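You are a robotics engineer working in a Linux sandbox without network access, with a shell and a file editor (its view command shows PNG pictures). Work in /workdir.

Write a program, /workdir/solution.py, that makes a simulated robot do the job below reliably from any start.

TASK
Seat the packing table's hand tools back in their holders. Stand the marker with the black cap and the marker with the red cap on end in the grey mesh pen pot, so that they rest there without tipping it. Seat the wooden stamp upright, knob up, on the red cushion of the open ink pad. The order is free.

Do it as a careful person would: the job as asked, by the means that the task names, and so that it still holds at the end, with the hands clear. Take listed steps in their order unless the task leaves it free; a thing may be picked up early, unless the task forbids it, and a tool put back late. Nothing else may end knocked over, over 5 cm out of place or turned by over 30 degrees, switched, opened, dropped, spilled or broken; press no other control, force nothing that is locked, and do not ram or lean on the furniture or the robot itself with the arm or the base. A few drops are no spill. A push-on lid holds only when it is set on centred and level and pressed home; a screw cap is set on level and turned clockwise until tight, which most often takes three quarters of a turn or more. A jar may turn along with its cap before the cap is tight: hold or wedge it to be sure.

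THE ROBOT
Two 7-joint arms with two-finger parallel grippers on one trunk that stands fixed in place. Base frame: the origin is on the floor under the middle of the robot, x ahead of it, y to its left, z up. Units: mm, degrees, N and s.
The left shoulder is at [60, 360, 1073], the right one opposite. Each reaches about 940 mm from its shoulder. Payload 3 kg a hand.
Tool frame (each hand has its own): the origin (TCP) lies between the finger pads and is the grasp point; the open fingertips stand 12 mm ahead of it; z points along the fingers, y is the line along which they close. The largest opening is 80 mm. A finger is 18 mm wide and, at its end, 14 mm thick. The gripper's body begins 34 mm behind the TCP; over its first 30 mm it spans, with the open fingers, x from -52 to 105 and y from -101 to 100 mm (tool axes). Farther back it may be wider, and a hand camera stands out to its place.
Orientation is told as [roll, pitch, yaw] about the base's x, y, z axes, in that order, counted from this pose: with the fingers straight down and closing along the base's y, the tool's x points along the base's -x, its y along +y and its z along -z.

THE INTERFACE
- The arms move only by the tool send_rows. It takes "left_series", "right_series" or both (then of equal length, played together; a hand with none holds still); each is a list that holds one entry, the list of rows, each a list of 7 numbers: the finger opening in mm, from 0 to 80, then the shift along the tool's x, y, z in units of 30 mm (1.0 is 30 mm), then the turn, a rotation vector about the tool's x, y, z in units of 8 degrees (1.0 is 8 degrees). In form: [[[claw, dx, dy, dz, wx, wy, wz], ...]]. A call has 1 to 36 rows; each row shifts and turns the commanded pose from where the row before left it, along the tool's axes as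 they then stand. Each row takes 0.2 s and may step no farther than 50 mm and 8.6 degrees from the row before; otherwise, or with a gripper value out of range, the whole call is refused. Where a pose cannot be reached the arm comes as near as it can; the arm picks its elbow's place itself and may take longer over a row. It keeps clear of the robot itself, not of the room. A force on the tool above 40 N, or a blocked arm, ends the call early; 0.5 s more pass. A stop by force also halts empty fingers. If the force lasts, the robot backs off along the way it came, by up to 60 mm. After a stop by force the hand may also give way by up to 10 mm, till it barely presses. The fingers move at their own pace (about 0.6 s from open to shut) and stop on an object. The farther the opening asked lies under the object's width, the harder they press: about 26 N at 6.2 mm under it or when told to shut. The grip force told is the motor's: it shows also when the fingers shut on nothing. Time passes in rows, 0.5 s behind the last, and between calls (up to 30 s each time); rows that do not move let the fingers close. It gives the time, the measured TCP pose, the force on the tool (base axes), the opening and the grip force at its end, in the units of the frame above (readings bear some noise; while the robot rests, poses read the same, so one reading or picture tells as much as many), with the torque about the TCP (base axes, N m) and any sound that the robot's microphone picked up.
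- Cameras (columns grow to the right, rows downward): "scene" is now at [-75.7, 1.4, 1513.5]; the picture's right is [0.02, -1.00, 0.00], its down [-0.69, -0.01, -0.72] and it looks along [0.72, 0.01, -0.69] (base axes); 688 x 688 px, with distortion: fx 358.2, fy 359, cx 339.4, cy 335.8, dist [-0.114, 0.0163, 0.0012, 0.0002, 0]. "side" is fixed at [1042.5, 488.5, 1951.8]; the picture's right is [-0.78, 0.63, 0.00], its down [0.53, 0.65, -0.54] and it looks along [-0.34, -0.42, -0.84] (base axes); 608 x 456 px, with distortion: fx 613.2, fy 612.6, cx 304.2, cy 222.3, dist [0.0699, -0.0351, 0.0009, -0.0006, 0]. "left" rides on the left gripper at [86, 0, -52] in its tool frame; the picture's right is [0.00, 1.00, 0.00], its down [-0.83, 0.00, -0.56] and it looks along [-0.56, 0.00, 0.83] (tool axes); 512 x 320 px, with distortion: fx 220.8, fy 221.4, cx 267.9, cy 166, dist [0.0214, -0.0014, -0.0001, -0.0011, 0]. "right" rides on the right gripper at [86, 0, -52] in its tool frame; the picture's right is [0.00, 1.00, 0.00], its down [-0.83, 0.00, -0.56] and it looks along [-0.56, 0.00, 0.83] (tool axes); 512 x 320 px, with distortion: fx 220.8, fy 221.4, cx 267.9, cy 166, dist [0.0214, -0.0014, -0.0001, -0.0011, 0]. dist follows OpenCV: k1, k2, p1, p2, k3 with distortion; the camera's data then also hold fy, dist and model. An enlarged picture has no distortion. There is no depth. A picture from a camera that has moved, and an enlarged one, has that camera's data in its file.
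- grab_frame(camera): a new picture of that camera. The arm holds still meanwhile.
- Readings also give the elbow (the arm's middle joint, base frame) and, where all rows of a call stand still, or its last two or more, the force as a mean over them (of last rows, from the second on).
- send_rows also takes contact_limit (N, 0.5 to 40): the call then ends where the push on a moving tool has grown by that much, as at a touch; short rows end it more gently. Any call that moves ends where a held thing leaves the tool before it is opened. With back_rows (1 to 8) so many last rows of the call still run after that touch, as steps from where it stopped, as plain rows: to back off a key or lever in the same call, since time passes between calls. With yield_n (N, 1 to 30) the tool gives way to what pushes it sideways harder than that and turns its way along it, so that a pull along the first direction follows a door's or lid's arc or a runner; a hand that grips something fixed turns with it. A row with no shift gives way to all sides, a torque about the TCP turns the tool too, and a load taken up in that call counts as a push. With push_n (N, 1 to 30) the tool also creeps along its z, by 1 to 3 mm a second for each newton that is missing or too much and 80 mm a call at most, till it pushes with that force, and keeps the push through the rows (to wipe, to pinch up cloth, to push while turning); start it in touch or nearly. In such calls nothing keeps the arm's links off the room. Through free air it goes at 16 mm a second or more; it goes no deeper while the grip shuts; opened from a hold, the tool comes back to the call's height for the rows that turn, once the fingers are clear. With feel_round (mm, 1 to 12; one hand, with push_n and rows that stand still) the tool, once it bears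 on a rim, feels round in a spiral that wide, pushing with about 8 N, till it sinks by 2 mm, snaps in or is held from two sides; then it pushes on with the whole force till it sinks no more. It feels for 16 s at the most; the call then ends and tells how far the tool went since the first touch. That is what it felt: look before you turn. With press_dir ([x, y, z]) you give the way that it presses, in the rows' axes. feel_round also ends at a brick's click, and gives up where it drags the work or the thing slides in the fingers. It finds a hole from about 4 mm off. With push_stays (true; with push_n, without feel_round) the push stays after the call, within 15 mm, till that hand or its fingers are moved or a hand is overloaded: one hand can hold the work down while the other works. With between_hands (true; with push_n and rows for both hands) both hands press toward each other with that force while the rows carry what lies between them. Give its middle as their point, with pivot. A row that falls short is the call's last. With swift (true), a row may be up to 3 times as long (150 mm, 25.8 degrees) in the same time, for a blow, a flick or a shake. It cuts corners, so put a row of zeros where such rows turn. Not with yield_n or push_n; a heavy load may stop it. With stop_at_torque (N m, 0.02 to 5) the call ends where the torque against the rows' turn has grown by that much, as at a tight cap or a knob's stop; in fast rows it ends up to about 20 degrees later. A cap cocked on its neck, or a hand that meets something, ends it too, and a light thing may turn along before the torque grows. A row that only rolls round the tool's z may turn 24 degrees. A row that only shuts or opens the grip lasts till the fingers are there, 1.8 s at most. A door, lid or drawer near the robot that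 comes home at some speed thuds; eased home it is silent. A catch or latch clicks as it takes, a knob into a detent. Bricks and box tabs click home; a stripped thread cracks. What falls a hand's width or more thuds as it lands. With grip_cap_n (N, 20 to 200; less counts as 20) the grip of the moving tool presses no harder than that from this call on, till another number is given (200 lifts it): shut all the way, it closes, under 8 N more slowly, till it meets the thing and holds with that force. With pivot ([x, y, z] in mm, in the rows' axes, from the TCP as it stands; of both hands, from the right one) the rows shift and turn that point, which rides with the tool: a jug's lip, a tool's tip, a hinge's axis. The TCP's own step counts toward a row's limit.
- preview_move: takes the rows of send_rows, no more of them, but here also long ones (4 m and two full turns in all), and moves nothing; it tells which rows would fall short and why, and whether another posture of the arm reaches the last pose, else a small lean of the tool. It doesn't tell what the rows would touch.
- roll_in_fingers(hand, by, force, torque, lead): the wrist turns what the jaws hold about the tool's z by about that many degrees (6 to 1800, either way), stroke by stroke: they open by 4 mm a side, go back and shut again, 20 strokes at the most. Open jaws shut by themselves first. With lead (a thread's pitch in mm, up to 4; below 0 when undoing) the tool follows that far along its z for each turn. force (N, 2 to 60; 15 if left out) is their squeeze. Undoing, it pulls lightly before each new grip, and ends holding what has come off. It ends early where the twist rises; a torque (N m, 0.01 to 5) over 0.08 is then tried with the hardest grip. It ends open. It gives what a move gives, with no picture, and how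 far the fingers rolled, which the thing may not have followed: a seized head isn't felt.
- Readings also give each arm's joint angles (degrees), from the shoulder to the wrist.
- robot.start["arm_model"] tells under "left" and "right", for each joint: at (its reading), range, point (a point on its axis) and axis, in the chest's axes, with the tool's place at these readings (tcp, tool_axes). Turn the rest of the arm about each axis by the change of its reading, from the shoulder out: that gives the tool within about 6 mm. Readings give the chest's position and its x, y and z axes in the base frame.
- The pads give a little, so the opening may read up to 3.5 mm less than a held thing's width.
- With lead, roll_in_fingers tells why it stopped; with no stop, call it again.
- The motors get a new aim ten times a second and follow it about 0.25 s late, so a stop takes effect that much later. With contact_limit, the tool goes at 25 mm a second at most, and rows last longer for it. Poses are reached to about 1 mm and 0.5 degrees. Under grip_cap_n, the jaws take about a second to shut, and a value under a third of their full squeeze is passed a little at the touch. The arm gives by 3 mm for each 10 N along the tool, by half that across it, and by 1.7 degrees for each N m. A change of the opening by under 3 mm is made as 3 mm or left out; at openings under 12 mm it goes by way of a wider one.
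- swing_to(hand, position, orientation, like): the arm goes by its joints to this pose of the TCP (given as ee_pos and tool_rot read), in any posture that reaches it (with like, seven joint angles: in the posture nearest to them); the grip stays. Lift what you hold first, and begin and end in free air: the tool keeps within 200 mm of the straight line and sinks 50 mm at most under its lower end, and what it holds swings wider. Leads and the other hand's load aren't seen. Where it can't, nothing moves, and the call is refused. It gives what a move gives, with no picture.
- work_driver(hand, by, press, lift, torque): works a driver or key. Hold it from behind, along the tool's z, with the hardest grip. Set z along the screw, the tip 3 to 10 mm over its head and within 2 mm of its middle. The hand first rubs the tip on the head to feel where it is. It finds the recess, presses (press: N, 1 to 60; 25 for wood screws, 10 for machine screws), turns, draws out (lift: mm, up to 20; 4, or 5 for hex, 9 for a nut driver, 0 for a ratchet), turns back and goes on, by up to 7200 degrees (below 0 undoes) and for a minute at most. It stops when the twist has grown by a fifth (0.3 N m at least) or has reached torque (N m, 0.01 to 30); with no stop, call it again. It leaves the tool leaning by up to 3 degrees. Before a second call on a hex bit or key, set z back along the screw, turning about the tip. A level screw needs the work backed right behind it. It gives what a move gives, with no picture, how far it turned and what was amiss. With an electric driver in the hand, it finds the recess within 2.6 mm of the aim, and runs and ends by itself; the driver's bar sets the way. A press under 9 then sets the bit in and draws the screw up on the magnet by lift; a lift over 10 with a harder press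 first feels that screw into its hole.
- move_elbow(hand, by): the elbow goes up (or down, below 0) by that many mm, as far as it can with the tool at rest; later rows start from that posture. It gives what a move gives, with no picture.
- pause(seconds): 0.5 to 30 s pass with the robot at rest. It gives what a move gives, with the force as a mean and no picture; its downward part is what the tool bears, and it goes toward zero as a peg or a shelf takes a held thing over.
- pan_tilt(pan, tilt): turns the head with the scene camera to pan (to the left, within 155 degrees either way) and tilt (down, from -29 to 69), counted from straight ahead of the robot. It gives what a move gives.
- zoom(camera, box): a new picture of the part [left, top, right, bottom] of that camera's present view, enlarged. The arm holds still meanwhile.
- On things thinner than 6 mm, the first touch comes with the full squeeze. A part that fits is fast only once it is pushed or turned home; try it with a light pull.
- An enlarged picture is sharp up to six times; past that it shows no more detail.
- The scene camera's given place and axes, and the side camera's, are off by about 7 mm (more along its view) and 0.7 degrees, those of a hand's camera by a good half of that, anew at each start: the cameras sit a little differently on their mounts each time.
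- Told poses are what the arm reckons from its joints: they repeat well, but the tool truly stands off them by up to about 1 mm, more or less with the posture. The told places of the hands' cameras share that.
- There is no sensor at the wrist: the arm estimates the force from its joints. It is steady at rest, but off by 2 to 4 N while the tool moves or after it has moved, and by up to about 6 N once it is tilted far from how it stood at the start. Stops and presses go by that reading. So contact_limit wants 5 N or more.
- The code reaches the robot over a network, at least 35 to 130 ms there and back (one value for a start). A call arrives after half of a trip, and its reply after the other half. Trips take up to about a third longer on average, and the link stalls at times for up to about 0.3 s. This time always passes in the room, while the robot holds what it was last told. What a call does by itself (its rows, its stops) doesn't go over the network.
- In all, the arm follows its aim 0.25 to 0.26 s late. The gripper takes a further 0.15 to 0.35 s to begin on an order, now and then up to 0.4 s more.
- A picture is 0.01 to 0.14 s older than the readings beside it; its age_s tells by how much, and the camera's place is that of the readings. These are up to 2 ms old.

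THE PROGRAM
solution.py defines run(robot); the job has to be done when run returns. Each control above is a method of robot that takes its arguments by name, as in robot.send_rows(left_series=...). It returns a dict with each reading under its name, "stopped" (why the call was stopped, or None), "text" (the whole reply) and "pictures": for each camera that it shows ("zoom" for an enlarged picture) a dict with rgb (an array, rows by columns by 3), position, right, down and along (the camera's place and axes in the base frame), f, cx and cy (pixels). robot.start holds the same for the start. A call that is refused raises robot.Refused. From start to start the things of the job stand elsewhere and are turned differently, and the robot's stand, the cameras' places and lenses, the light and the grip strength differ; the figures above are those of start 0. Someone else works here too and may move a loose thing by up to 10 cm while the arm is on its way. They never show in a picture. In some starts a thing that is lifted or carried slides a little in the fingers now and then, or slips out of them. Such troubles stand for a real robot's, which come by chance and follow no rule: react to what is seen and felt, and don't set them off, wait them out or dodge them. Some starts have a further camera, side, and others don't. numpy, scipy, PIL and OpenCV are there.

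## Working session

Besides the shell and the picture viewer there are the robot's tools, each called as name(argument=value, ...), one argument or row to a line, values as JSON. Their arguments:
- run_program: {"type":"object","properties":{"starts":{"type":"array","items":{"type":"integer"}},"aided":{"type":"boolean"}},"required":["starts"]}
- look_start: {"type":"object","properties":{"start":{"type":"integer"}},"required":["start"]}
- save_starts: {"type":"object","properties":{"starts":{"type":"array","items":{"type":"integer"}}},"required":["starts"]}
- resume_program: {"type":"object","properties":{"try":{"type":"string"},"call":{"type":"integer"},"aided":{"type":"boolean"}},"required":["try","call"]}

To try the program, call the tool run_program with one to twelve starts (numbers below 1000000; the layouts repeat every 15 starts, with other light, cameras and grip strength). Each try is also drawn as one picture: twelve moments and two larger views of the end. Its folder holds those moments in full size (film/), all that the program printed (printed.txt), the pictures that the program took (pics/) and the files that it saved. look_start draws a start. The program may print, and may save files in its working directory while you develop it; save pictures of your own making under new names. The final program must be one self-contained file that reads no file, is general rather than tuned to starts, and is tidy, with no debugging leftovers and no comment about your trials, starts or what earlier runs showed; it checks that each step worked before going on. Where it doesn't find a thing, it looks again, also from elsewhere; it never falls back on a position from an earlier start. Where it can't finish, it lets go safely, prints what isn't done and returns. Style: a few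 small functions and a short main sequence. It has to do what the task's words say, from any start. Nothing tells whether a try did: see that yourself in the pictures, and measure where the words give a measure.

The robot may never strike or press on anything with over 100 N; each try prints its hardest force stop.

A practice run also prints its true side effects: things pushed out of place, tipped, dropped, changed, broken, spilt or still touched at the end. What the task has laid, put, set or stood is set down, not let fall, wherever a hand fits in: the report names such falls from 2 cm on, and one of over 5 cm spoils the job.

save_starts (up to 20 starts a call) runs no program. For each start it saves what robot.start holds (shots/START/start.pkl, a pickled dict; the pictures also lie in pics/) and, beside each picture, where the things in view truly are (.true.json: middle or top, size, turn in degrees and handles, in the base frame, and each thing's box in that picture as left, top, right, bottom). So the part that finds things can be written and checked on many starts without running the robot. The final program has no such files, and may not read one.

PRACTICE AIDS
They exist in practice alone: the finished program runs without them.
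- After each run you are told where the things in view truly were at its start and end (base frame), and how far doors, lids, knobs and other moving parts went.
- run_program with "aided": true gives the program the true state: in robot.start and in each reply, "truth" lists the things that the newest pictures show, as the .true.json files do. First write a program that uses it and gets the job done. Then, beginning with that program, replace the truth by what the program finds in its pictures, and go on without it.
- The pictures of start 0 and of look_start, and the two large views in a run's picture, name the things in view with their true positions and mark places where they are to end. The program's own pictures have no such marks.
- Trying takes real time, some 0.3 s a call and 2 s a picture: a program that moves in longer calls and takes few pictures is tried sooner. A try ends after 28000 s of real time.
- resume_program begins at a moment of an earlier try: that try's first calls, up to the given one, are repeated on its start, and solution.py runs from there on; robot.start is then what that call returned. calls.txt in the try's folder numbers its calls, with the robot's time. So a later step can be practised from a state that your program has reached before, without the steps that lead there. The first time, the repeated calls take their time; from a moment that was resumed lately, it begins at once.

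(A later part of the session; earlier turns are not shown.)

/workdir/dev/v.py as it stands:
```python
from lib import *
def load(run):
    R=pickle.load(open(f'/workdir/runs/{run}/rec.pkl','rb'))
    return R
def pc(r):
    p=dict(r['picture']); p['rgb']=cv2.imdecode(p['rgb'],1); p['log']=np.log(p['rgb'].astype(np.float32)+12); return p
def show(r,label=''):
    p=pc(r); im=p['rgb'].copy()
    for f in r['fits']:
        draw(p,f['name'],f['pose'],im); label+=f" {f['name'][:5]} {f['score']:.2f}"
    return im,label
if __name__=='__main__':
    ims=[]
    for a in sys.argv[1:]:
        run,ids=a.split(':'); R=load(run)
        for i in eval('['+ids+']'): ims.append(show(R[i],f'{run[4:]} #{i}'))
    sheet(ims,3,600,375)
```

```bash
cd /workdir; cut -c1-200 runs/010_start2/log.txt | sed -n '/STEP black/,$p' | head -150
```

```text
PRINT STEP black marker right final [619. 112. 776. -32. -24. 127.] [795.  48. 880.  25. -43.  30.]
   send_rows right 24  t 85.6 [593.3, 145.8, 877.8] [0.0, 39.8, 126.6] w 37.6 [ 34.  60.  32.  63. -65.  88. -52.]  
    fit #39 right f=221 pad 0.47 [689. 279. 774.] slant 0 err [ 1. -1.  0.]
    fit #39 right f=221 pot 0.26 [785.  53. 809.] slant 0 err [ 2. -0.  0.]
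    fit #39 right f=221 stamp 0.28 [687. 278. 811.] slant 0 err [-1. -0. -1.]
    fit #39 right f=221 black marker 0.72 [649.  75. 769.] slant 90 err [2. 0. 0.]
   send_rows right 2  t 89.5 [619.6, 114.7, 877.0] [0.0, 39.7, 126.7] w 37.6 [ 30.  58.  31.  67. -65.  84. -53.]  
   send_rows right 5 8 t 92.5 [619.8, 114.2, 816.6] [0.1, 40.5, 126.2] w 37.6 [ 32.  64.  29.  64. -66.  82. -51.]  
    fit #40 right f=221 black marker 0.70 [648.  75. 769.] slant 90 err [ 1. -0.  0.]
   send_rows right 1  t 94.0 [620.1, 113.6, 816.5] [0.2, 39.8, 126.2] w 37.6 [ 32.  64.  29.  64. -66.  81. -51.]  
   send_rows right 3 8 t 96.2 [619.6, 115.3, 775.8] [-0.3, 40.1, 125.9] w 37.6 [ 34.  68.  27.  61. -67.  80. -50.]  
   send_rows right 1  t 97.4 [619.5, 115.3, 775.6] [-0.2, 40.1, 125.9] w 16.0 [ 34.  68.  27.  61. -67.  80. -50.]  
   send_rows right 29  t 103.8 [730.3, 89.7, 1010.0] [0.4, -19.9, 29.6] w 16.3 [  7.  49.  41.  71. -38.  52.  22.]  
    fit #41 right f=221 black marker HELD 0.24 [705.  74. 948.] slant 33 err [ -9.  -8. 115.]
    fit #42 right f=221 pot 0.58 [785.  54. 809.] slant 0 err [2. 1. 0.]
   send_rows right 8  t 105.5 [730.3, 89.5, 1009.8] [0.3, -19.9, 29.7] w 0.0 [  7.  49.  41.  71. -39.  52.  22.] stopped in row 1 (right hand): the held thing left the tool; the commanded pose is now
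   send_rows right 1  t 106.3 [730.3, 89.5, 1009.8] [0.3, -19.9, 29.7] w 0.0 [  7.  49.  41.  71. -39.  52.  22.]  
PRINT Looking again: the black marker slipped out
   send_rows right 1  t 107.1 [730.4, 89.3, 1029.8] [0.2, -19.8, 29.7] w 0.0 [  7.  48.  41.  70. -38.  54.  21.]  
   send_rows right 1  t 108.7 [729.8, 89.9, 1030.5] [0.2, -19.9, 29.7] w 80.0 [  8.  48.  41.  70. -38.  54.  21.]  
   swing_to right 0  t 111.8 [429.9, -470.2, 1129.8] [0.0, -11.9, 40.0] w 80.0 [-13. -35.  -7. 145.   7.  64. -62.]  
    fit #45 scene f=1384 carton 0.50 [ 869. -280.  760.] slant 0 err 
    fit #46 scene f=2821 pad 0.73 [687. 276. 774.] slant 0 err [-1. -4.  0.]
    fit #47 scene f=2926 pot 0.58 [785.  51. 809.] slant 0 err 
    fit #48 scene f=2726 stamp 0.66 [686. 274. 811.] slant 0 err [-2. -4. -1.]
    fit #49 scene f=2911 red marker 0.78 [ 710. -263.  769.] slant 90 err [ 3. -2.  0.]
    fit #50 scene f=2732 black marker 0.16 [739. 149. 769.] slant 90 err [-87. -13. -12.]
    fit #44 scene f=635 black marker 0.60 [831. 158. 769.] slant 90 err [  5.  -4. -12.]
    fit #51 scene f=3075 black marker 0.58 [832. 158. 769.] slant 90 err [  6.  -4. -12.]
SURVEY {'carton': ([869.0, -280.0, 760.0], 0), 'pad': ([687.0, 276.0, 760.0], 0), 'pot': ([785.0, 51.0, 809.0], 0), 'stamp': ([686.0, 274.0, 811.0], 0), 'red marker': ([710.0, -263.0, 769.0], 90), 'bl
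PRINT STEP red marker right final [ 669. -236.  776.  -25.  -37.  146.] [795.  48. 880.  22. -39.  30.]
   send_rows right 27  t 127.7 [627.4, -207.6, 868.7] [-0.4, 45.0, 145.9] w 37.6 [ -5.  24.  26. 126. -94.  43. -49.]  
    fit #52 right f=221 red marker 0.81 [ 707. -262.  769.] slant 90 err [-0. -1.  0.]
   send_rows right 2  t 129.3 [666.0, -234.5, 869.2] [0.5, 45.1, 146.3] w 37.6 [ -6.  27.  24. 120. -94.  41. -53.]  
   send_rows right 4 8 t 132.0 [666.9, -234.7, 815.4] [-0.2, 44.9, 145.3] w 37.6 [  -5.   34.   22.  118. -100.   42.  -47.]  
    fit #53 right f=221 red marker 0.82 [ 706. -263.  769.] slant 90 err [-1. -2.  0.]
   send_rows right 1  t 133.5 [665.3, -235.6, 815.6] [-0.2, 44.9, 146.3] w 37.6 [  -5.   34.   21.  118. -101.   41.  -47.]  
   send_rows right 3 8 t 135.7 [665.3, -235.6, 776.2] [-0.2, 44.9, 146.3] w 37.6 [  -3.   40.   20.  116. -106.   42.  -43.]  
   send_rows right 1  t 136.8 [665.3, -235.7, 775.9] [0.2, 45.1, 146.6] w 19.4 [  -3.   40.   20.  116. -105.   42.  -43.]  
   send_rows right 33  t 139.7 [711.4, -165.9, 840.3] [-26.1, 20.8, 102.1] w 0.0 [ -8.  40.  29. 106. -82.  36. -27.] stopped in row 12 (right hand): the held thing left the tool; the commanded pose i
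   send_rows right 1  t 140.4 [711.5, -165.9, 840.2] [-26.1, 20.8, 102.1] w 0.0 [ -8.  40.  29. 106. -82.  36. -27.]  
PRINT Looking again: the red marker slipped out
   send_rows right 6  t 142.2 [711.5, -166.4, 1030.0] [-26.0, 20.8, 102.1] w 0.0 [-16.  20.  39. 109. -56.  42. -50.]  
   send_rows right 1  t 143.8 [711.2, -165.6, 1030.0] [-26.1, 20.8, 102.1] w 79.6 [-16.  20.  39. 109. -56.  42. -50.]  
   swing_to right 0  t 146.1 [429.5, -470.1, 1129.9] [-0.1, -11.9, 40.0] w 79.6 [-14. -35.  -6. 145.   7.  64. -62.]  
    fit #56 scene f=1384 carton 0.50 [ 869. -280.  760.] slant 0 err 
    fit #57 scene f=2814 pad 0.73 [687. 275. 774.] slant 0 err [-1. -5.  0.]
    fit #58 scene f=2926 pot 0.58 [785.  51. 809.] slant 0 err 
    fit #59 scene f=2723 stamp 0.67 [687. 275. 811.] slant 0 err [-1. -3. -1.]
    fit #60 scene f=2904 red marker 0.78 [ 742. -205.  769.] slant 90 err [ 2. -1.  0.]
    fit #61 scene f=3079 black marker 0.58 [832. 158. 769.] slant 90 err [  6.  -4. -12.]
SURVEY {'carton': ([869.0, -280.0, 760.0], 0), 'pad': ([687.0, 275.0, 760.0], 0), 'pot': ([785.0, 51.0, 809.0], 0), 'stamp': ([687.0, 275.0, 811.0], 0), 'red marker': ([742.0, -205.0, 769.0], 90), 'bl
PRINT STEP red marker right final [ 715. -164.  776.  -33.  -22.  124.] [795.  48. 880.  25. -43.  30.]
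   send_rows right 24  t 159.4 [692.0, -130.2, 876.5] [-0.2, 40.1, 123.7] w 38.2 [ 10.  38.  21.  99. -65.  61. -55.]  
    fit #62 right f=221 red marker 0.79 [ 739. -205.  769.] slant 90 err [-1. -1.  0.]
   send_rows right 2  t 160.8 [711.6, -163.6, 876.7] [0.3, 39.7, 124.1] w 38.2 [  8.  38.  20.  98. -65.  59. -58.]  
   send_rows right 5 8 t 163.9 [711.8, -163.6, 816.3] [-0.2, 40.1, 124.2] w 38.2 [ 10.  45.  17.  96. -69.  56. -53.]  
    fit #63 right f=221 red marker 0.79 [ 739. -205.  769.] slant 90 err [-1. -1.  0.]
   send_rows right 1  t 165.4 [711.7, -165.0, 816.0] [-0.2, 40.1, 124.2] w 38.2 [  9.  45.  17.  96. -69.  56. -53.]  
   send_rows right 3 8 t 167.5 [710.7, -164.2, 776.2] [0.3, 39.9, 124.1] w 38.2 [ 11.  49.  16.  94. -71.  55. -51.]  
   send_rows right 1  t 168.7 [710.8, -164.2, 776.2] [0.3, 39.9, 124.1] w 19.6 [ 11.  49.  16.  94. -71.  55. -51.]  
   send_rows right 29  t 175.1 [799.7, -30.4, 1009.8] [-0.1, -20.2, 30.4] w 19.6 [  2.  46.  31.  71. -26.  49.   5.]  
    fit #64 right f=221 red marker HELD 0.67 [784. -38. 963.] slant 30 err [ 0.  2. -0.]
    fit #65 right f=221 pot 0.56 [786.  53. 809.] slant 0 err [ 3. -0.  0.]
   send_rows right 8  t 178.6 [796.7, 46.6, 988.5] [1.3, -49.8, 29.0] w 19.4 [ 14.  47.  15.  82. -42.   3.  30.]  
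    fit #66 right f=221 red marker HELD 0.66 [804.  53. 939.] slant 1 err [1. 2. 1.]
   send_rows right 6  t 181.0 [793.8, 47.5, 986.9] [-0.1, -51.0, 30.1] w 19.4 [ 16.  46.  11.  83. -43.   1.  33.]  
   send_rows right 1  t 181.8 [794.5, 46.3, 986.4] [1.1, -50.9, 29.6] w 19.4 [ 15.  47.  14.  83. -43.   1.  32.]  
   send_rows right 9 6 t 186.9 [794.7, 46.1, 881.4] [1.0, -50.9, 29.7] w 19.4 [ 23.  58.   1.  78. -42.  -8.  37.] stopped in row 9 (right hand): the force on the tool changed by as much as was asked;
   send_rows right 1  t 187.9 [794.7, 46.0, 881.2] [1.1, -50.9, 29.7] w 38.4 [ 23.  58.   1.  78. -42.  -8.  37.]  
   send_rows right 5  t 189.5 [793.7, 47.3, 1030.1] [1.1, -50.8, 29.6] w 38.4 [ 12.  43.  18.  84. -39.   5.  27.]  
   send_rows right 1  t 191.3 [793.7, 47.4, 1030.8] [1.1, -50.9, 29.2] w 79.6 [ 13.  43.  17.  84. -39.   5.  28.]  
   swing_to right 0  t 194.4 [429.4, -469.8, 1130.3] [0.1, -12.2, 39.9] w 79.6 [-13. -35.  -7. 145.   7.  64. -62.]  
    fit #69 scene f=1385 carton 0.49 [ 869. -280.  760.] slant 0 err 
    fit #70 scene f=2817 pad 0.73 [688. 276. 774.] slant 0 err [-0. -4.  0.]
    fit #71 scene f=2929 pot 0.55 [785.  51. 809.] slant 0 err 
    fit #72 scene f=2723 stamp 0.67 [687. 274. 811.] slant 0 err [-1. -4. -1.]
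    fit #73 scene f=2922 red marker 0.65 [801.  50. 832.] slant 0 err [-1. -1.  1.]
    fit #74 scene f=3079 black marker 0.58 [832. 158. 769.] slant 90 err [  6.  -4. -12.]
SURVEY {'carton': ([869.0, -280.0, 760.0], 0), 'pad': ([688.0, 276.0, 760.0], 0), 'pot': ([785.0, 51.0, 809.0], 0), 'stamp': ([687.0, 274.0, 811.0], 0), 'red marker': ([801.0, 50.0, 832.0], 0), 'black
PRINT Not done: the black marker is not seen in the pot
```

View /workdir/runs/010_start2/film.png

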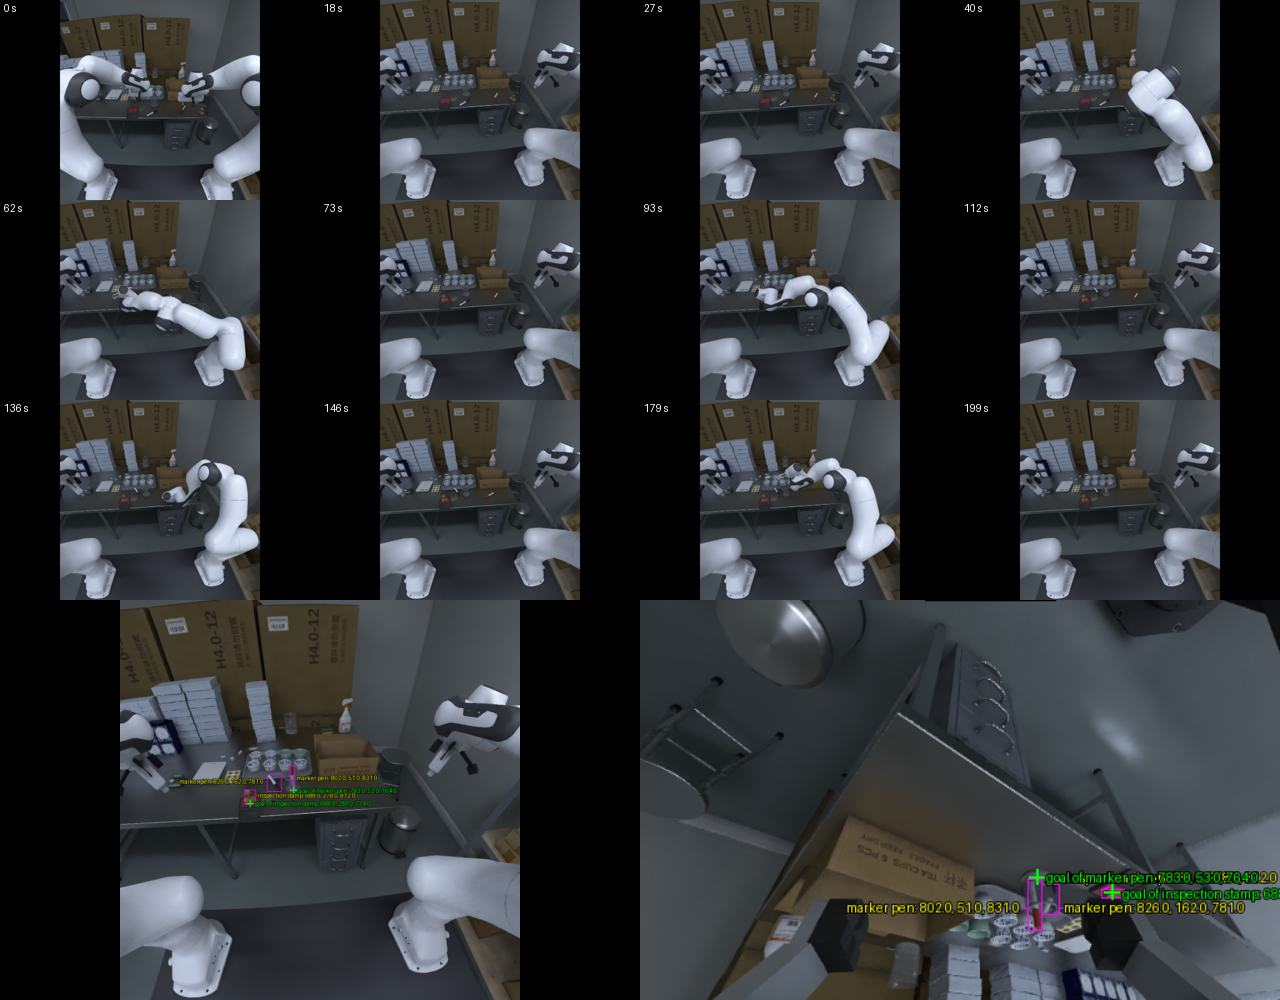

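```bash
cd /workdir && cut -c1-230 runs/010_start7/log.txt | sed -n '/STEP stamp/,$p' | grep -v 'scene f.*\(carton\|pad\|pot\)' | head -120
```

```text
PRINT STEP stamp right final [ 645. -384.  825.   16.  -25.   32.] [660. 280. 839.  20. -23.  41.]
   send_rows right 10  t 36.4 [586.5, -420.4, 919.4] [0.0, -29.8, 32.0] w 52.1 [  3.   7.  -8. 139.  64.  21. -96.]  
    fit #26 right f=221 stamp 0.56 [ 647. -385.  798.] slant 0 err [-1. -1. -0.]
    fit #26 right f=221 red marker 0.66 [ 650. -184.  769.] slant 90 err [-0.  0.  0.]
   send_rows right 2  t 39.1 [645.9, -385.4, 919.2] [0.3, -29.9, 33.7] w 52.1 [  5.  14.  -7. 130.  60.  21. -89.]  
   send_rows right 4 8 t 41.8 [646.2, -385.5, 864.6] [0.2, -30.1, 33.7] w 52.1 [   2.   22.   -3.  127.   72.   18. -101.]  
    fit #27 right f=221 stamp 0.47 [ 647. -384.  798.] slant 0 err [-1. -0. -0.]
   send_rows right 1  t 43.6 [646.3, -384.7, 865.0] [-0.1, -29.9, 30.6] w 52.1 [  3.  22.  -2. 127.  73.  16. -99.]  
   send_rows right 3 8 t 45.7 [647.2, -383.8, 824.9] [-0.1, -29.9, 30.7] w 52.1 [   1.   28.    0.  124.   82.   14. -108.]  
   send_rows right 1  t 47.4 [647.1, -383.6, 825.1] [-0.5, -30.1, 30.5] w 28.3 [   0.   28.    1.  124.   83.   14. -109.]  
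   send_rows right 25  t 49.4 [654.9, -228.7, 862.3] [0.0, -29.8, 33.4] w 0.0 [ 14.  25.   3. 124.  70.   7. -85.] stopped in row 8 (right hand): the held thing left the tool; the commanded pose is now the 
   send_rows right 1  t 50.2 [654.9, -228.7, 862.2] [0.1, -29.9, 33.4] w 0.0 [ 14.  25.   4. 124.  71.   7. -85.]  
PRINT Looking again: the stamp slipped out
   send_rows right 5  t 51.8 [654.3, -228.6, 1029.8] [0.1, -29.8, 33.3] w 0.0 [ 25.   4. -12. 129.  31.  21. -47.]  
   send_rows right 1  t 53.1 [654.4, -228.8, 1030.1] [0.1, -29.9, 33.4] w 79.8 [ 25.   4. -12. 129.  31.  21. -47.]  
   swing_to right 0  t 55.7 [431.0, -469.3, 1129.7] [0.1, -12.1, 40.1] w 79.8 [-13. -35.  -7. 145.   7.  64. -62.]  
    fit #34 scene f=2759 stamp 0.11 [ 760. -437.  798.] slant 0 err [ 152. -238.   14.]
    fit #29 scene f=630 stamp 0.46 [ 615. -202.  775.] slant 89 err [ 7. -3. -9.]
    fit #35 scene f=2681 stamp 0.36 [ 617. -206.  775.] slant 89 err [ 9. -7. -9.]
    fit #38 left f=1280 stamp 0.23 [ 658. -244.  775.] slant 89 err [ 50. -45.  -9.]
    fit #37 left f=286 stamp 0.46 [868. 373. 782.] slant 72 err [260. 572.  -2.]
    fit #39 left f=812 stamp 0.33 [947. 380. 782.] slant 72 err [339. 579.  -2.]
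    fit #42 right f=598 stamp 0.25 [ 602. -234.  775.] slant 89 err [ -6. -35.  -9.]
    fit #41 right f=235 stamp 0.48 [860. 306. 782.] slant 72 err [252. 505.  -2.]
    fit #43 right f=1292 stamp 0.34 [869. 355. 782.] slant 72 err [261. 554.  -2.]
    fit #44 scene f=2754 red marker 0.66 [ 646. -177.  769.] slant 90 err [-0.  1. -1.]
    fit #45 scene f=2933 black marker 0.72 [764.  40. 769.] slant 90 err [2. 0. 0.]
SURVEY {'carton': ([870.0, -336.0, 760.0], 0), 'pad': ([661.0, 281.0, 760.0], 0), 'pot': ([798.0, -146.0, 809.0], 0), 'stamp': ([617.0, -206.0, 775.0], 89), 'red marker': ([646.0, -177.0, 769.0], 90), 'black marker': ([764.0, 40.0
PRINT STEP stamp left final [ 607. -181.  776.  -43.  -17. -248.] [660. 281. 839. -29. -35. -40.]
   send_rows left 36  t 83.1 [579.6, -112.2, 997.0] [0.1, 46.0, 112.2] w 52.1 [ 151.  -68. -102.  110.  -86.   27. -162.]  
   send_rows left 4  t 84.5 [578.9, -111.8, 871.1] [0.2, 46.1, 112.3] w 52.1 [ 157.  -77. -114.  105. -102.   20. -155.]  
    fit #46 left f=221 pot 0.39 [ 793. -146.  809.] slant 0 err [-1.  0.  0.]
    fit #46 left f=221 stamp 0.62 [ 609. -202.  775.] slant 89 err [ 1. -3. -9.]
    fit #46 left f=221 red marker 0.66 [ 645. -176.  769.] slant 90 err [-1.  2. -1.]
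   send_rows left 4  t 88.0 [594.7, -179.1, 870.6] [0.1, 45.7, 124.0] w 52.1 [ 164.  -93. -101.   96. -121.   39. -141.]  
   send_rows left 4 8 t 90.5 [593.2, -177.7, 829.9] [-0.4, 46.1, 123.6] w 52.1 [ 164.  -99. -101.   94. -127.   39. -142.]  
PRINT Looking again: the left hand was stopped on its way down
   send_rows left 6  t 92.2 [593.6, -177.5, 1029.8] [-0.4, 46.0, 123.5] w 52.1 [ 161.  -77.  -93.  100. -103.   44. -145.]  
   send_rows left 1  t 93.4 [593.7, -177.5, 1029.7] [-0.4, 46.0, 123.5] w 80.1 [ 161.  -77.  -93.  100. -103.   44. -145.]  
   swing_to left 0  t 99.1 [429.9, 469.8, 1129.6] [0.1, -11.9, -40.1] w 80.1 [-13. -35.  -7. 145.   7.  64. -62.]  
    fit #52 scene f=2668 stamp 0.37 [ 617. -205.  775.] slant 89 err [ 9. -6. -9.]
    fit #48 scene f=630 stamp 0.47 [ 616. -202.  775.] slant 89 err [ 8. -3. -9.]
    fit #53 scene f=2683 stamp 0.37 [ 617. -205.  775.] slant 89 err [ 9. -6. -9.]
    fit #56 left f=1076 stamp 0.29 [ 619. -228.  775.] slant 89 err [ 11. -29.  -9.]
    fit #55 left f=287 stamp 0.45 [867. 374. 782.] slant 72 err [259. 573.  -2.]
    fit #57 left f=811 stamp 0.32 [946. 380. 782.] slant 72 err [338. 579.  -2.]
    fit #60 right f=694 stamp 0.46 [ 612. -192.  775.] slant 89 err [ 4.  7. -9.]
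    fit #61 scene f=2746 red marker 0.64 [ 646. -177.  769.] slant 90 err [-0.  1. -1.]
    fit #62 scene f=2936 black marker 0.71 [764.  40. 769.] slant 90 err [2. 0. 0.]
SURVEY {'carton': ([870.0, -336.0, 760.0], 0), 'pad': ([660.0, 281.0, 760.0], 0), 'pot': ([797.0, -146.0, 809.0], 0), 'stamp': ([612.0, -192.0, 775.0], 89), 'red marker': ([646.0, -177.0, 769.0], 90), 'black marker': ([764.0, 40.0
PRINT STEP stamp right relay [ 603. -167.  776.   -1.   -0.  110.] [596. -40. 776.   0.  -1. 180.]
   send_rows right 16  t 117.7 [611.3, -191.1, 914.8] [-0.1, 1.1, 109.4] w 51.8 [  9.  17.   9. 121.  -5.  42. -88.]  
    fit #63 right f=221 pot 0.28 [ 791. -150.  809.] slant 0 err [-3. -4.  0.]
    fit #63 right f=221 stamp 0.58 [ 606. -196.  775.] slant 89 err [-2.  3. -9.]
    fit #63 right f=221 red marker 0.65 [ 646. -177.  769.] slant 90 err [ 0.  1. -1.]
   send_rows right 2  t 121.1 [592.7, -174.2, 915.2] [0.1, 1.0, 121.2] w 51.8 [  8.  15.  11. 124.  -6.  41. -98.]  
   send_rows right 7 8 t 125.7 [591.2, -172.8, 815.2] [0.1, 1.0, 121.2] w 51.8 [ 10.  27.   9. 124. -10.  29. -94.]  
    fit #64 right f=221 stamp 0.34 [ 602. -189.  775.] slant 89 err [-6. 10. -9.]
   send_rows right 1  t 127.4 [589.3, -166.4, 815.4] [0.1, 1.0, 119.8] w 51.8 [ 11.  27.   9. 124. -10.  30. -92.]  
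   send_rows right 3 8 t 129.6 [588.8, -165.3, 776.0] [0.1, 1.0, 119.8] w 51.8 [ 12.  33.   8. 122. -12.  26. -91.]  
   send_rows right 1  t 130.9 [588.8, -165.2, 775.9] [0.1, 1.0, 119.8] w 0.0 [ 12.  33.   8. 122. -12.  25. -91.]  
PRINT Looking again: the fingers missed the stamp
   send_rows right 8  t 133.1 [588.0, -166.5, 1030.5] [0.1, 1.0, 119.8] w 0.0 [  7.   5.  14. 119.  -3.  56. -98.]  
   send_rows right 1  t 134.7 [587.9, -166.4, 1030.3] [0.1, 1.0, 119.8] w 80.1 [  7.   5.  14. 119.  -3.  56. -98.]  
   swing_to right 0  t 136.7 [430.0, -470.1, 1130.0] [0.1, -11.9, 40.0] w 80.1 [-14. -35.  -6. 145.   8.  64. -62.]  
    fit #71 scene f=2653 stamp 0.40 [ 619. -207.  775.] slant 89 err [ 9. -6. -8.]
    fit #66 scene f=630 stamp 0.47 [ 617. -204.  775.] slant 89 err [ 7. -3. -8.]
    fit #72 scene f=2688 stamp 0.38 [ 619. -207.  775.] slant 89 err [ 9. -6. -8.]
    fit #75 left f=1060 stamp 0.30 [ 621. -228.  775.] slant 89 err [ 11. -27.  -8.]
    fit #74 left f=287 stamp 0.45 [867. 373. 782.] slant 72 err [257. 574.  -1.]
    fit #76 left f=812 stamp 0.37 [942. 367. 782.] slant 72 err [332. 568.  -1.]
    fit #79 right f=700 stamp 0.45 [ 608. -194.  782.] slant 72 err [-2.  7. -1.]
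    fit #80 scene f=2748 red marker 0.66 [ 646. -177.  769.] slant 90 err [-1.  1. -1.]
    fit #81 scene f=2933 black marker 0.71 [764.  40. 769.] slant 90 err [2. 0. 0.]
SURVEY {'carton': ([870.0, -333.0, 760.0], 0), 'pad': ([661.0, 281.0, 760.0], 0), 'pot': ([797.0, -146.0, 809.0], 0), 'stamp': ([608.0, -194.0, 782.0], 72), 'red marker': ([646.0, -177.0, 769.0], 90), 'black marker': ([764.0, 40.0
PRINT STEP red marker right relay [ 667. -165.  775.  -10.   17.   30.] [639. -28. 775. -10. -17. 150.]
   send_rows right 17  t 155.1 [688.7, -153.3, 900.6] [-0.1, 19.8, 29.9] w 38.1 [  8.  44.  16.  78. -14.  80.  -4.]  
    fit #82 right f=221 pot 0.30 [ 794. -145.  809.] slant 0 err [0. 1. 0.]
    fit #82 right f=221 stamp 0.48 [ 611. -205.  775.] slant 89 err [ 1. -4. -8.]
    fit #82 right f=221 red marker 0.66 [ 647. -177.  769.] slant 90 err [-0.  1. -1.]
   send_rows right 1  t 158.3 [668.0, -164.9, 900.9] [-0.1, 19.9, 29.4] w 38.1 [  6.  39.  16.  86. -14.  77.  -3.]  
   send_rows right 6 8 t 162.2 [668.3, -164.8, 815.6] [-0.1, 20.0, 29.4] w 38.1 [  7.  47.  14.  86. -15.  69.  -2.]  
    fit #83 right f=221 red marker 0.67 [ 647. -177.  769.] slant 90 err [ 0.  1. -1.]
   send_rows right 1  t 163.8 [668.8, -163.8, 815.7] [0.2, 20.2, 30.5] w 38.1 [  7.  47.  15.  85. -15.  70.  -3.]  
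   send_rows right 3 8 t 165.9 [668.7, -163.9, 775.2] [0.2, 20.2, 30.5] w 38.1 [  8.  52.  14.  84. -16.  66.  -3.]  
   send_rows right 1  t 167.3 [668.6, -164.2, 775.0] [0.2, 20.2, 30.5] w 16.8 [  8.  52.  14.  84. -16.  66.  -3.]  
   send_rows right 33  t 168.6 [667.5, -158.1, 833.3] [0.9, 18.5, 35.9] w 0.0 [  7.  44.  16.  87. -16.  68.  -7.] stopped in row 4 (right hand): the held thing left the tool; the commanded pose is now the 
   send_rows right 1  t 169.4 [667.5, -158.1, 833.3] [0.9, 18.6, 35.8] w 0.0 [  7.  44.  15.  87. -16.  69.  -7.]  
PRINT Looking again: the red marker slipped out
   send_rows right 6  t 171.1 [666.3, -158.3, 1030.1] [0.9, 18.4, 35.8] w 0.0 [  7.  31.  17.  79. -12.  89. -10.]  
   send_rows right 1  t 172.5 [666.9, -158.6, 1030.4] [0.9, 18.4, 35.8] w 79.8 [  7.  31.  17.  79. -12.  89. -10.]  
   swing_to right 0  t 175.3 [429.9, -470.3, 1130.1] [0.1, -12.1, 39.9] w 79.8 [-13. -35.  -7. 145.   7.  64. -62.]  
    fit #89 scene f=2676 stamp 0.38 [ 612. -203.  775.] slant 89 err [ 9. -6. -9.]
    fit #85 scene f=630 stamp 0.45 [ 610. -200.  775.] slant 89 err [ 7. -3. -9.]
    fit #90 scene f=2673 stamp 0.37 [ 613. -203.  775.] slant 89 err [10. -6. -9.]
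    fit #93 left f=1080 stamp 0.29 [ 614. -224.  775.] slant 89 err [ 11. -27.  -9.]
    fit #92 left f=287 stamp 0.44 [867. 374. 782.] slant 72 err [264. 571.  -2.]
    fit #94 left f=810 stamp 0.37 [942. 367. 782.] slant 72 err [339. 564.  -2.]
    fit #97 right f=694 stamp 0.51 [ 608. -190.  775.] slant 89 err [ 5.  7. -9.]
    fit #98 scene f=2748 red marker 0.68 [ 649. -168.  769.] slant 90 err [-0.  1. -1.]
    fit #99 scene f=2933 black marker 0.71 [763.  40. 769.] slant 90 err [1. 0. 0.]
SURVEY {'carton': ([870.0, -335.0, 760.0], 0), 'pad': ([660.0, 281.0, 760.0], 0), 'pot': ([797.0, -146.0, 809.0], 0), 'stamp': ([608.0, -190.0, 775.0], 89), 'red marker': ([649.0, -168.0, 769.0], 90), 'black marker': ([763.0, 40.0
PRINT STEP red marker right relay [ 670. -155.  773.    0.   -0.   32.] [682. -53. 773.   0.  -0. -30.]
   send_rows right 16  t 192.7 [648.2, -167.7, 908.7] [-0.3, 0.1, 32.1] w 37.4 [  3.  24.  16. 112. -10.  45.  -8.]  
    fit #100 right f=221 pot 0.37 [ 796. -146.  809.] slant 0 err [2. 0. 0.]
    fit #100 right f=221 stamp 0.45 [ 607. -201.  775.] slant 89 err [ 4. -4. -9.]
    fit #100 right f=221 red marker 0.72 [ 650. -167.  769.] slant 90 err [ 1.  2. -1.]
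   send_rows right 1  t 195.3 [670.6, -153.9, 907.8] [0.2, 0.0, 33.1] w 37.4 [  4.  28.  16. 105. -10.  48.  -8.]  
   send_rows right 7 8 t 199.7 [670.8, -154.0, 813.6] [0.2, 0.0, 33.6] w 37.4 [  6.  38.  13. 105. -13.  38.  -7.]  
    fit #101 right f=221 red marker 0.68 [ 649. -168.  769.] slant 90 err [ 0.  1. -1.]
   send_rows right 1  t 201.2 [670.9, -154.0, 813.9] [-0.2, 0.3, 32.6] w 37.4 [  6.  38.  13. 105. -13.  39.  -6.]  
   send_rows right 3 8 t 203.4 [669.7, -154.0, 773.3] [-0.2, -0.1, 32.6] w 37.4 [  7.  43.  12. 104. -14.  35.  -5.]  
   send_rows right 1  t 204.6 [669.7, -153.9, 773.3] [-0.2, -0.1, 32.6] w 16.8 [  7.  43.  12. 104. -14.  35.  -5.]  
   send_rows right 15  t 208.2 [681.5, -52.5, 799.1] [0.0, -0.1, -29.8] w 16.8 [24. 46.  3. 91. -3. 42. 58.]  
   send_rows right 1  t 209.0 [682.1, -52.3, 799.2] [0.1, 0.0, -30.3] w 16.8 [24. 46.  3. 91. -3. 43. 58.]  
   send_rows right 3 6 t 210.9 [682.1, -51.3, 773.0] [-0.4, -0.3, -30.2] w 16.8 [25. 49.  2. 90. -3. 41. 59.] stopped in row 3 (right hand): the force on the tool changed by as much as was asked; the  
   send_rows right 1  t 212.1 [682.1, -51.3, 773.0] [-0.4, -0.3, -30.2] w 37.8 [25. 49.  2. 90. -3. 41. 59.]  
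   send_rows right 8  t 214.3 [682.7, -52.3, 1029.4] [-0.4, -0.3, -30.2] w 37.8 [24. 28.  3. 85. -2. 67. 58.]  
   send_rows right 1  t 215.9 [682.7, -52.1, 1029.7] [-0.4, -0.3, -30.2] w 80.1 [24. 28.  2. 85. -2. 67. 58.]  
   swing_to right 0  t 219.5 [429.9, -470.2, 1130.1] [0.0, -12.1, 40.0] w 80.1 [-13. -35.  -7. 145.   7.  64. -62.]  
```

```bash
cd /workdir && cut -c1-200 runs/010_start4/log.txt | sed -n '/STEP black/,$p' | grep -v 'scene f.*\(carton\|pad\|pot\)' | head -40
```

```text
PRINT STEP black marker left relay [ 574.   57.  773.    0.   -0. -110.] [ 630.   40.  773.    0.   -0. -180.]
   send_rows left 16  t 150.8 [590.2, 102.1, 909.5] [-0.2, -0.2, -109.6] w 38.1 [ 13.  20.  14. 118.  -6.  43. -79.]  
    fit #76 left f=221 pad 0.13 [597. 158. 774.] slant 0 err [-110. -109.    0.]
    fit #76 left f=221 stamp 0.27 [580. 120. 782.] slant 72 err [-127. -147.  -30.]
    fit #76 left f=221 black marker 0.71 [588. 103. 769.] slant 90 err [ 1. -2.  0.]
   send_rows left 2  t 154.0 [571.9, 56.7, 910.3] [-0.2, -0.1, -109.5] w 38.1 [ 16.  21.  15. 117.  -7.  44. -74.]  
   send_rows left 7 8 t 158.6 [572.2, 55.9, 813.0] [0.2, -0.1, -109.6] w 38.1 [ 18.  32.  12. 117. -12.  32. -71.]  
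    fit #77 left f=221 black marker 0.35 [519.  88. 769.] slant 90 err [-68. -17.   0.]
PRINT Looking again: the black marker has been moved
   send_rows left 7  t 161.4 [571.7, 55.8, 1029.8] [0.2, -0.1, -109.5] w 38.1 [ 14.  11.  17. 112.  -4.  58. -76.]  
   send_rows left 1  t 163.3 [571.7, 55.7, 1029.8] [0.2, -0.1, -109.5] w 79.7 [ 14.  11.  17. 112.  -4.  58. -76.]  
   swing_to left 0  t 165.6 [429.7, 470.1, 1130.1] [0.1, -12.3, -40.1] w 79.7 [-12. -35.  -7. 145.   7.  64. -62.]  
    fit #84 left f=568 carton 0.20 [ 933. -371.  760.] slant 0 err 
    fit #83 left f=285 carton 0.39 [1056. -319.  760.] slant 0 err 
    fit #85 left f=631 carton 0.34 [1040. -345.  760.] slant 0 err 
    fit #88 right f=350 carton 0.51 [ 817. -333.  760.] slant 0 err 
    fit #91 scene f=2677 stamp 0.62 [709. 265. 811.] slant 0 err [ 2. -2. -1.]
    fit #92 scene f=2773 red marker 0.65 [ 756. -171.  832.] slant 0 err [-0. -1.  1.]
    fit #93 scene f=2399 black marker 0.72 [590. 103. 769.] slant 90 err [ 3. -2.  0.]
SURVEY {'carton': ([817.0, -333.0, 760.0], 0), 'pad': ([709.0, 265.0, 760.0], 0), 'pot': ([750.0, -189.0, 809.0], 0), 'stamp': ([709.0, 265.0, 811.0], 0), 'red marker': ([756.0, -171.0, 832.0], 0), 'b
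PRINT STEP black marker right relay [574.  57. 773.  -0.   0.  70.] [630.  40. 773.   0.   0.   0.]
   send_rows right 22  t 181.8 [590.5, 102.9, 909.4] [-0.1, 0.0, 70.3] w 37.9 [ 21.  40.  25.  88. -20.  56. -18.]  
    fit #94 right f=221 pad 0.46 [706. 273. 774.] slant 0 err [-1.  6.  0.]
    fit #94 right f=221 stamp 0.48 [813. 368. 782.] slant 72 err [106. 101. -30.]
    fit #94 right f=221 black marker 0.73 [589. 104. 769.] slant 90 err [ 2. -1.  0.]
   send_rows right 2  t 185.0 [572.8, 58.3, 909.1] [0.2, 0.0, 71.3] w 37.9 [ 16.  33.  27. 100. -18.  51. -21.]  
   send_rows right 7 8 t 189.5 [573.7, 57.6, 813.6] [-0.1, 0.1, 71.2] w 37.9 [ 19.  42.  22. 100. -23.  42. -18.]  
    fit #95 right f=221 black marker 0.65 [587. 103. 769.] slant 90 err [ 0. -2.  0.]
   send_rows right 1  t 191.1 [570.6, 57.1, 813.7] [-0.2, 0.0, 70.2] w 37.9 [ 19.  42.  22. 101. -22.  42. -17.]  
   send_rows right 3 8 t 193.3 [570.0, 56.4, 772.7] [0.3, -0.1, 69.9] w 37.9 [ 20.  47.  20.  99. -24.  38. -16.]  
   send_rows right 1  t 194.6 [570.0, 56.4, 772.4] [0.3, -0.1, 70.0] w 19.0 [ 20.  47.  20.  99. -24.  38. -16.]  
   send_rows right 16  t 198.4 [629.7, 40.3, 799.2] [0.5, -0.3, 0.1] w 19.0 [28. 47.  8. 91. -8. 42. 40.]  
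   send_rows right 1  t 199.3 [629.7, 40.5, 799.1] [0.0, -0.2, -0.3] w 19.0 [29. 47.  7. 90. -8. 43. 40.]  
   send_rows right 3 6 t 201.4 [629.6, 39.8, 772.5] [0.4, -0.1, -0.4] w 19.0 [29. 50.  7. 90. -8. 41. 40.] stopped in row 3 (right hand): the force on the tool changed by as much as was asked; the  
   send_rows right 1  t 202.6 [629.7, 39.8, 772.6] [0.4, -0.1, 0.2] w 38.1 [29. 50.  7. 90. -8. 41. 40.]  
   send_rows right 8  t 204.9 [630.6, 39.8, 1029.7] [0.4, -0.1, 0.2] w 38.1 [27. 29. 10. 85. -5. 67. 38.]  
   send_rows right 1  t 206.6 [630.7, 40.0, 1030.2] [0.4, -0.1, 0.2] w 79.9 [27. 29. 10. 85. -5. 67. 38.]  
   swing_to right 0  t 209.8 [429.9, -469.5, 1129.7] [-0.1, -11.9, 40.1] w 79.9 [-13. -35.  -7. 145.   7.  64. -62.]  
    fit #102 left f=568 carton 0.22 [ 929. -362.  760.] slant 0 err 
    fit #101 left f=285 carton 0.41 [1062. -323.  760.] slant 0 err 
```

```bash
cd /workdir/dev && python v.py 010_start7:35,46,63,64,39,60 010_start4:77,94,83 && grep carton ../runs/010_start*/log.txt | grep fit | awk '{print $1,$4,$5,$7,$8,$9,$10}' | sed 's/.*010_//; s/.log.txt://' | head -70
```

```text
start1 scene f=634 0.56 [ 926. -294.
start1 scene f=1430 0.49 [ 921. -292.
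start1 scene f=1423 0.51 [ 913. -289.
start1 scene f=1418 0.50 [ 913. -291.
start1 scene f=1417 0.54 [ 913. -290.
start1 scene f=1417 0.53 [ 913. -290.
start1 scene f=1416 0.53 [ 913. -290.
start2 scene f=634 0.54 [ 887. -280.
start2 scene f=1396 0.52 [ 883. -279.
start2 scene f=1396 0.50 [ 869. -280.
start2 scene f=1384 0.49 [ 869. -280.
start2 scene f=1384 0.50 [ 869. -280.
start2 scene f=1384 0.50 [ 869. -280.
start2 scene f=1385 0.49 [ 869. -280.
start4 scene f=633 0.45 [ 801. -316.
start4 scene f=1328 0.44 [ 798. -318.
start4 scene f=1293 0.38 [ 818. -330.
start4 scene f=614 0.43 [ 819. -328.
start4 scene f=1312 0.38 [ 818. -330.
start4 left f=557 0.20 [ 925. -328.
start4 left f=285 0.40 [1059. -314. 760.]
start4 left f=630 0.36 [1042. -350. 760.]
start4 right f=346 0.53 [ 817. -333.
start4 scene f=1312 0.38 [ 818. -330.
start4 scene f=614 0.42 [ 819. -324.
start4 scene f=1312 0.38 [ 818. -330.
start4 left f=568 0.22 [ 937. -375.
start4 left f=286 0.41 [1062. -333. 760.]
start4 left f=642 0.31 [1051. -349. 760.]
start4 right f=350 0.54 [ 817. -333.
start4 scene f=1312 0.36 [ 818. -330.
start4 scene f=614 0.41 [ 819. -323.
start4 scene f=1311 0.36 [ 818. -330.
start4 left f=568 0.22 [ 946. -375.
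start4 left f=286 0.43 [1060. -316. 760.]
start4 left f=631 0.36 [1041. -347. 760.]
start4 right f=350 0.52 [ 817. -333.
start4 scene f=1312 0.35 [ 818. -330.
start4 scene f=614 0.42 [ 819. -323.
start4 scene f=1312 0.37 [ 818. -330.
start4 left f=568 0.20 [ 933. -371.
start4 left f=285 0.39 [1056. -319. 760.]
start4 left f=631 0.34 [1040. -345. 760.]
start4 right f=350 0.51 [ 817. -333.
start4 scene f=1312 0.37 [ 818. -330.
start4 scene f=614 0.42 [ 819. -323.
start4 scene f=1312 0.35 [ 818. -330.
start4 left f=568 0.22 [ 929. -362.
start4 left f=285 0.41 [1062. -323. 760.]
start4 left f=634 0.34 [1043. -355. 760.]
start4 right f=350 0.51 [ 817. -333.
start4 scene f=1311 0.37 [ 819. -330.
start4 scene f=614 0.42 [ 819. -328.
start4 scene f=1313 0.35 [ 818. -330.
start4 left f=568 0.20 [ 937. -388.
start4 left f=285 0.39 [1061. -347. 760.]
start4 left f=643 0.32 [1042. -349. 760.]
start4 right f=350 0.52 [ 817. -333.
start4 scene f=1312 0.36 [ 818. -330.
start4 scene f=614 0.39 [ 819. -323.
start4 scene f=1312 0.35 [ 818. -330.
start4 left f=568 0.19 [ 930. -377.
start4 left f=285 0.36 [1052. -341. 760.]
start4 left f=637 0.37 [1041. -348. 760.]
start4 right f=351 0.51 [ 817. -333.
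start5 scene f=634 0.51 [ 837. -332.
start5 scene f=1361 0.46 [ 835. -330.
start5 scene f=1370 0.46 [ 817. -333.
start5 scene f=1356 0.45 [ 817. -332.
start5 scene f=1356 0.45 [ 817. -333.
```

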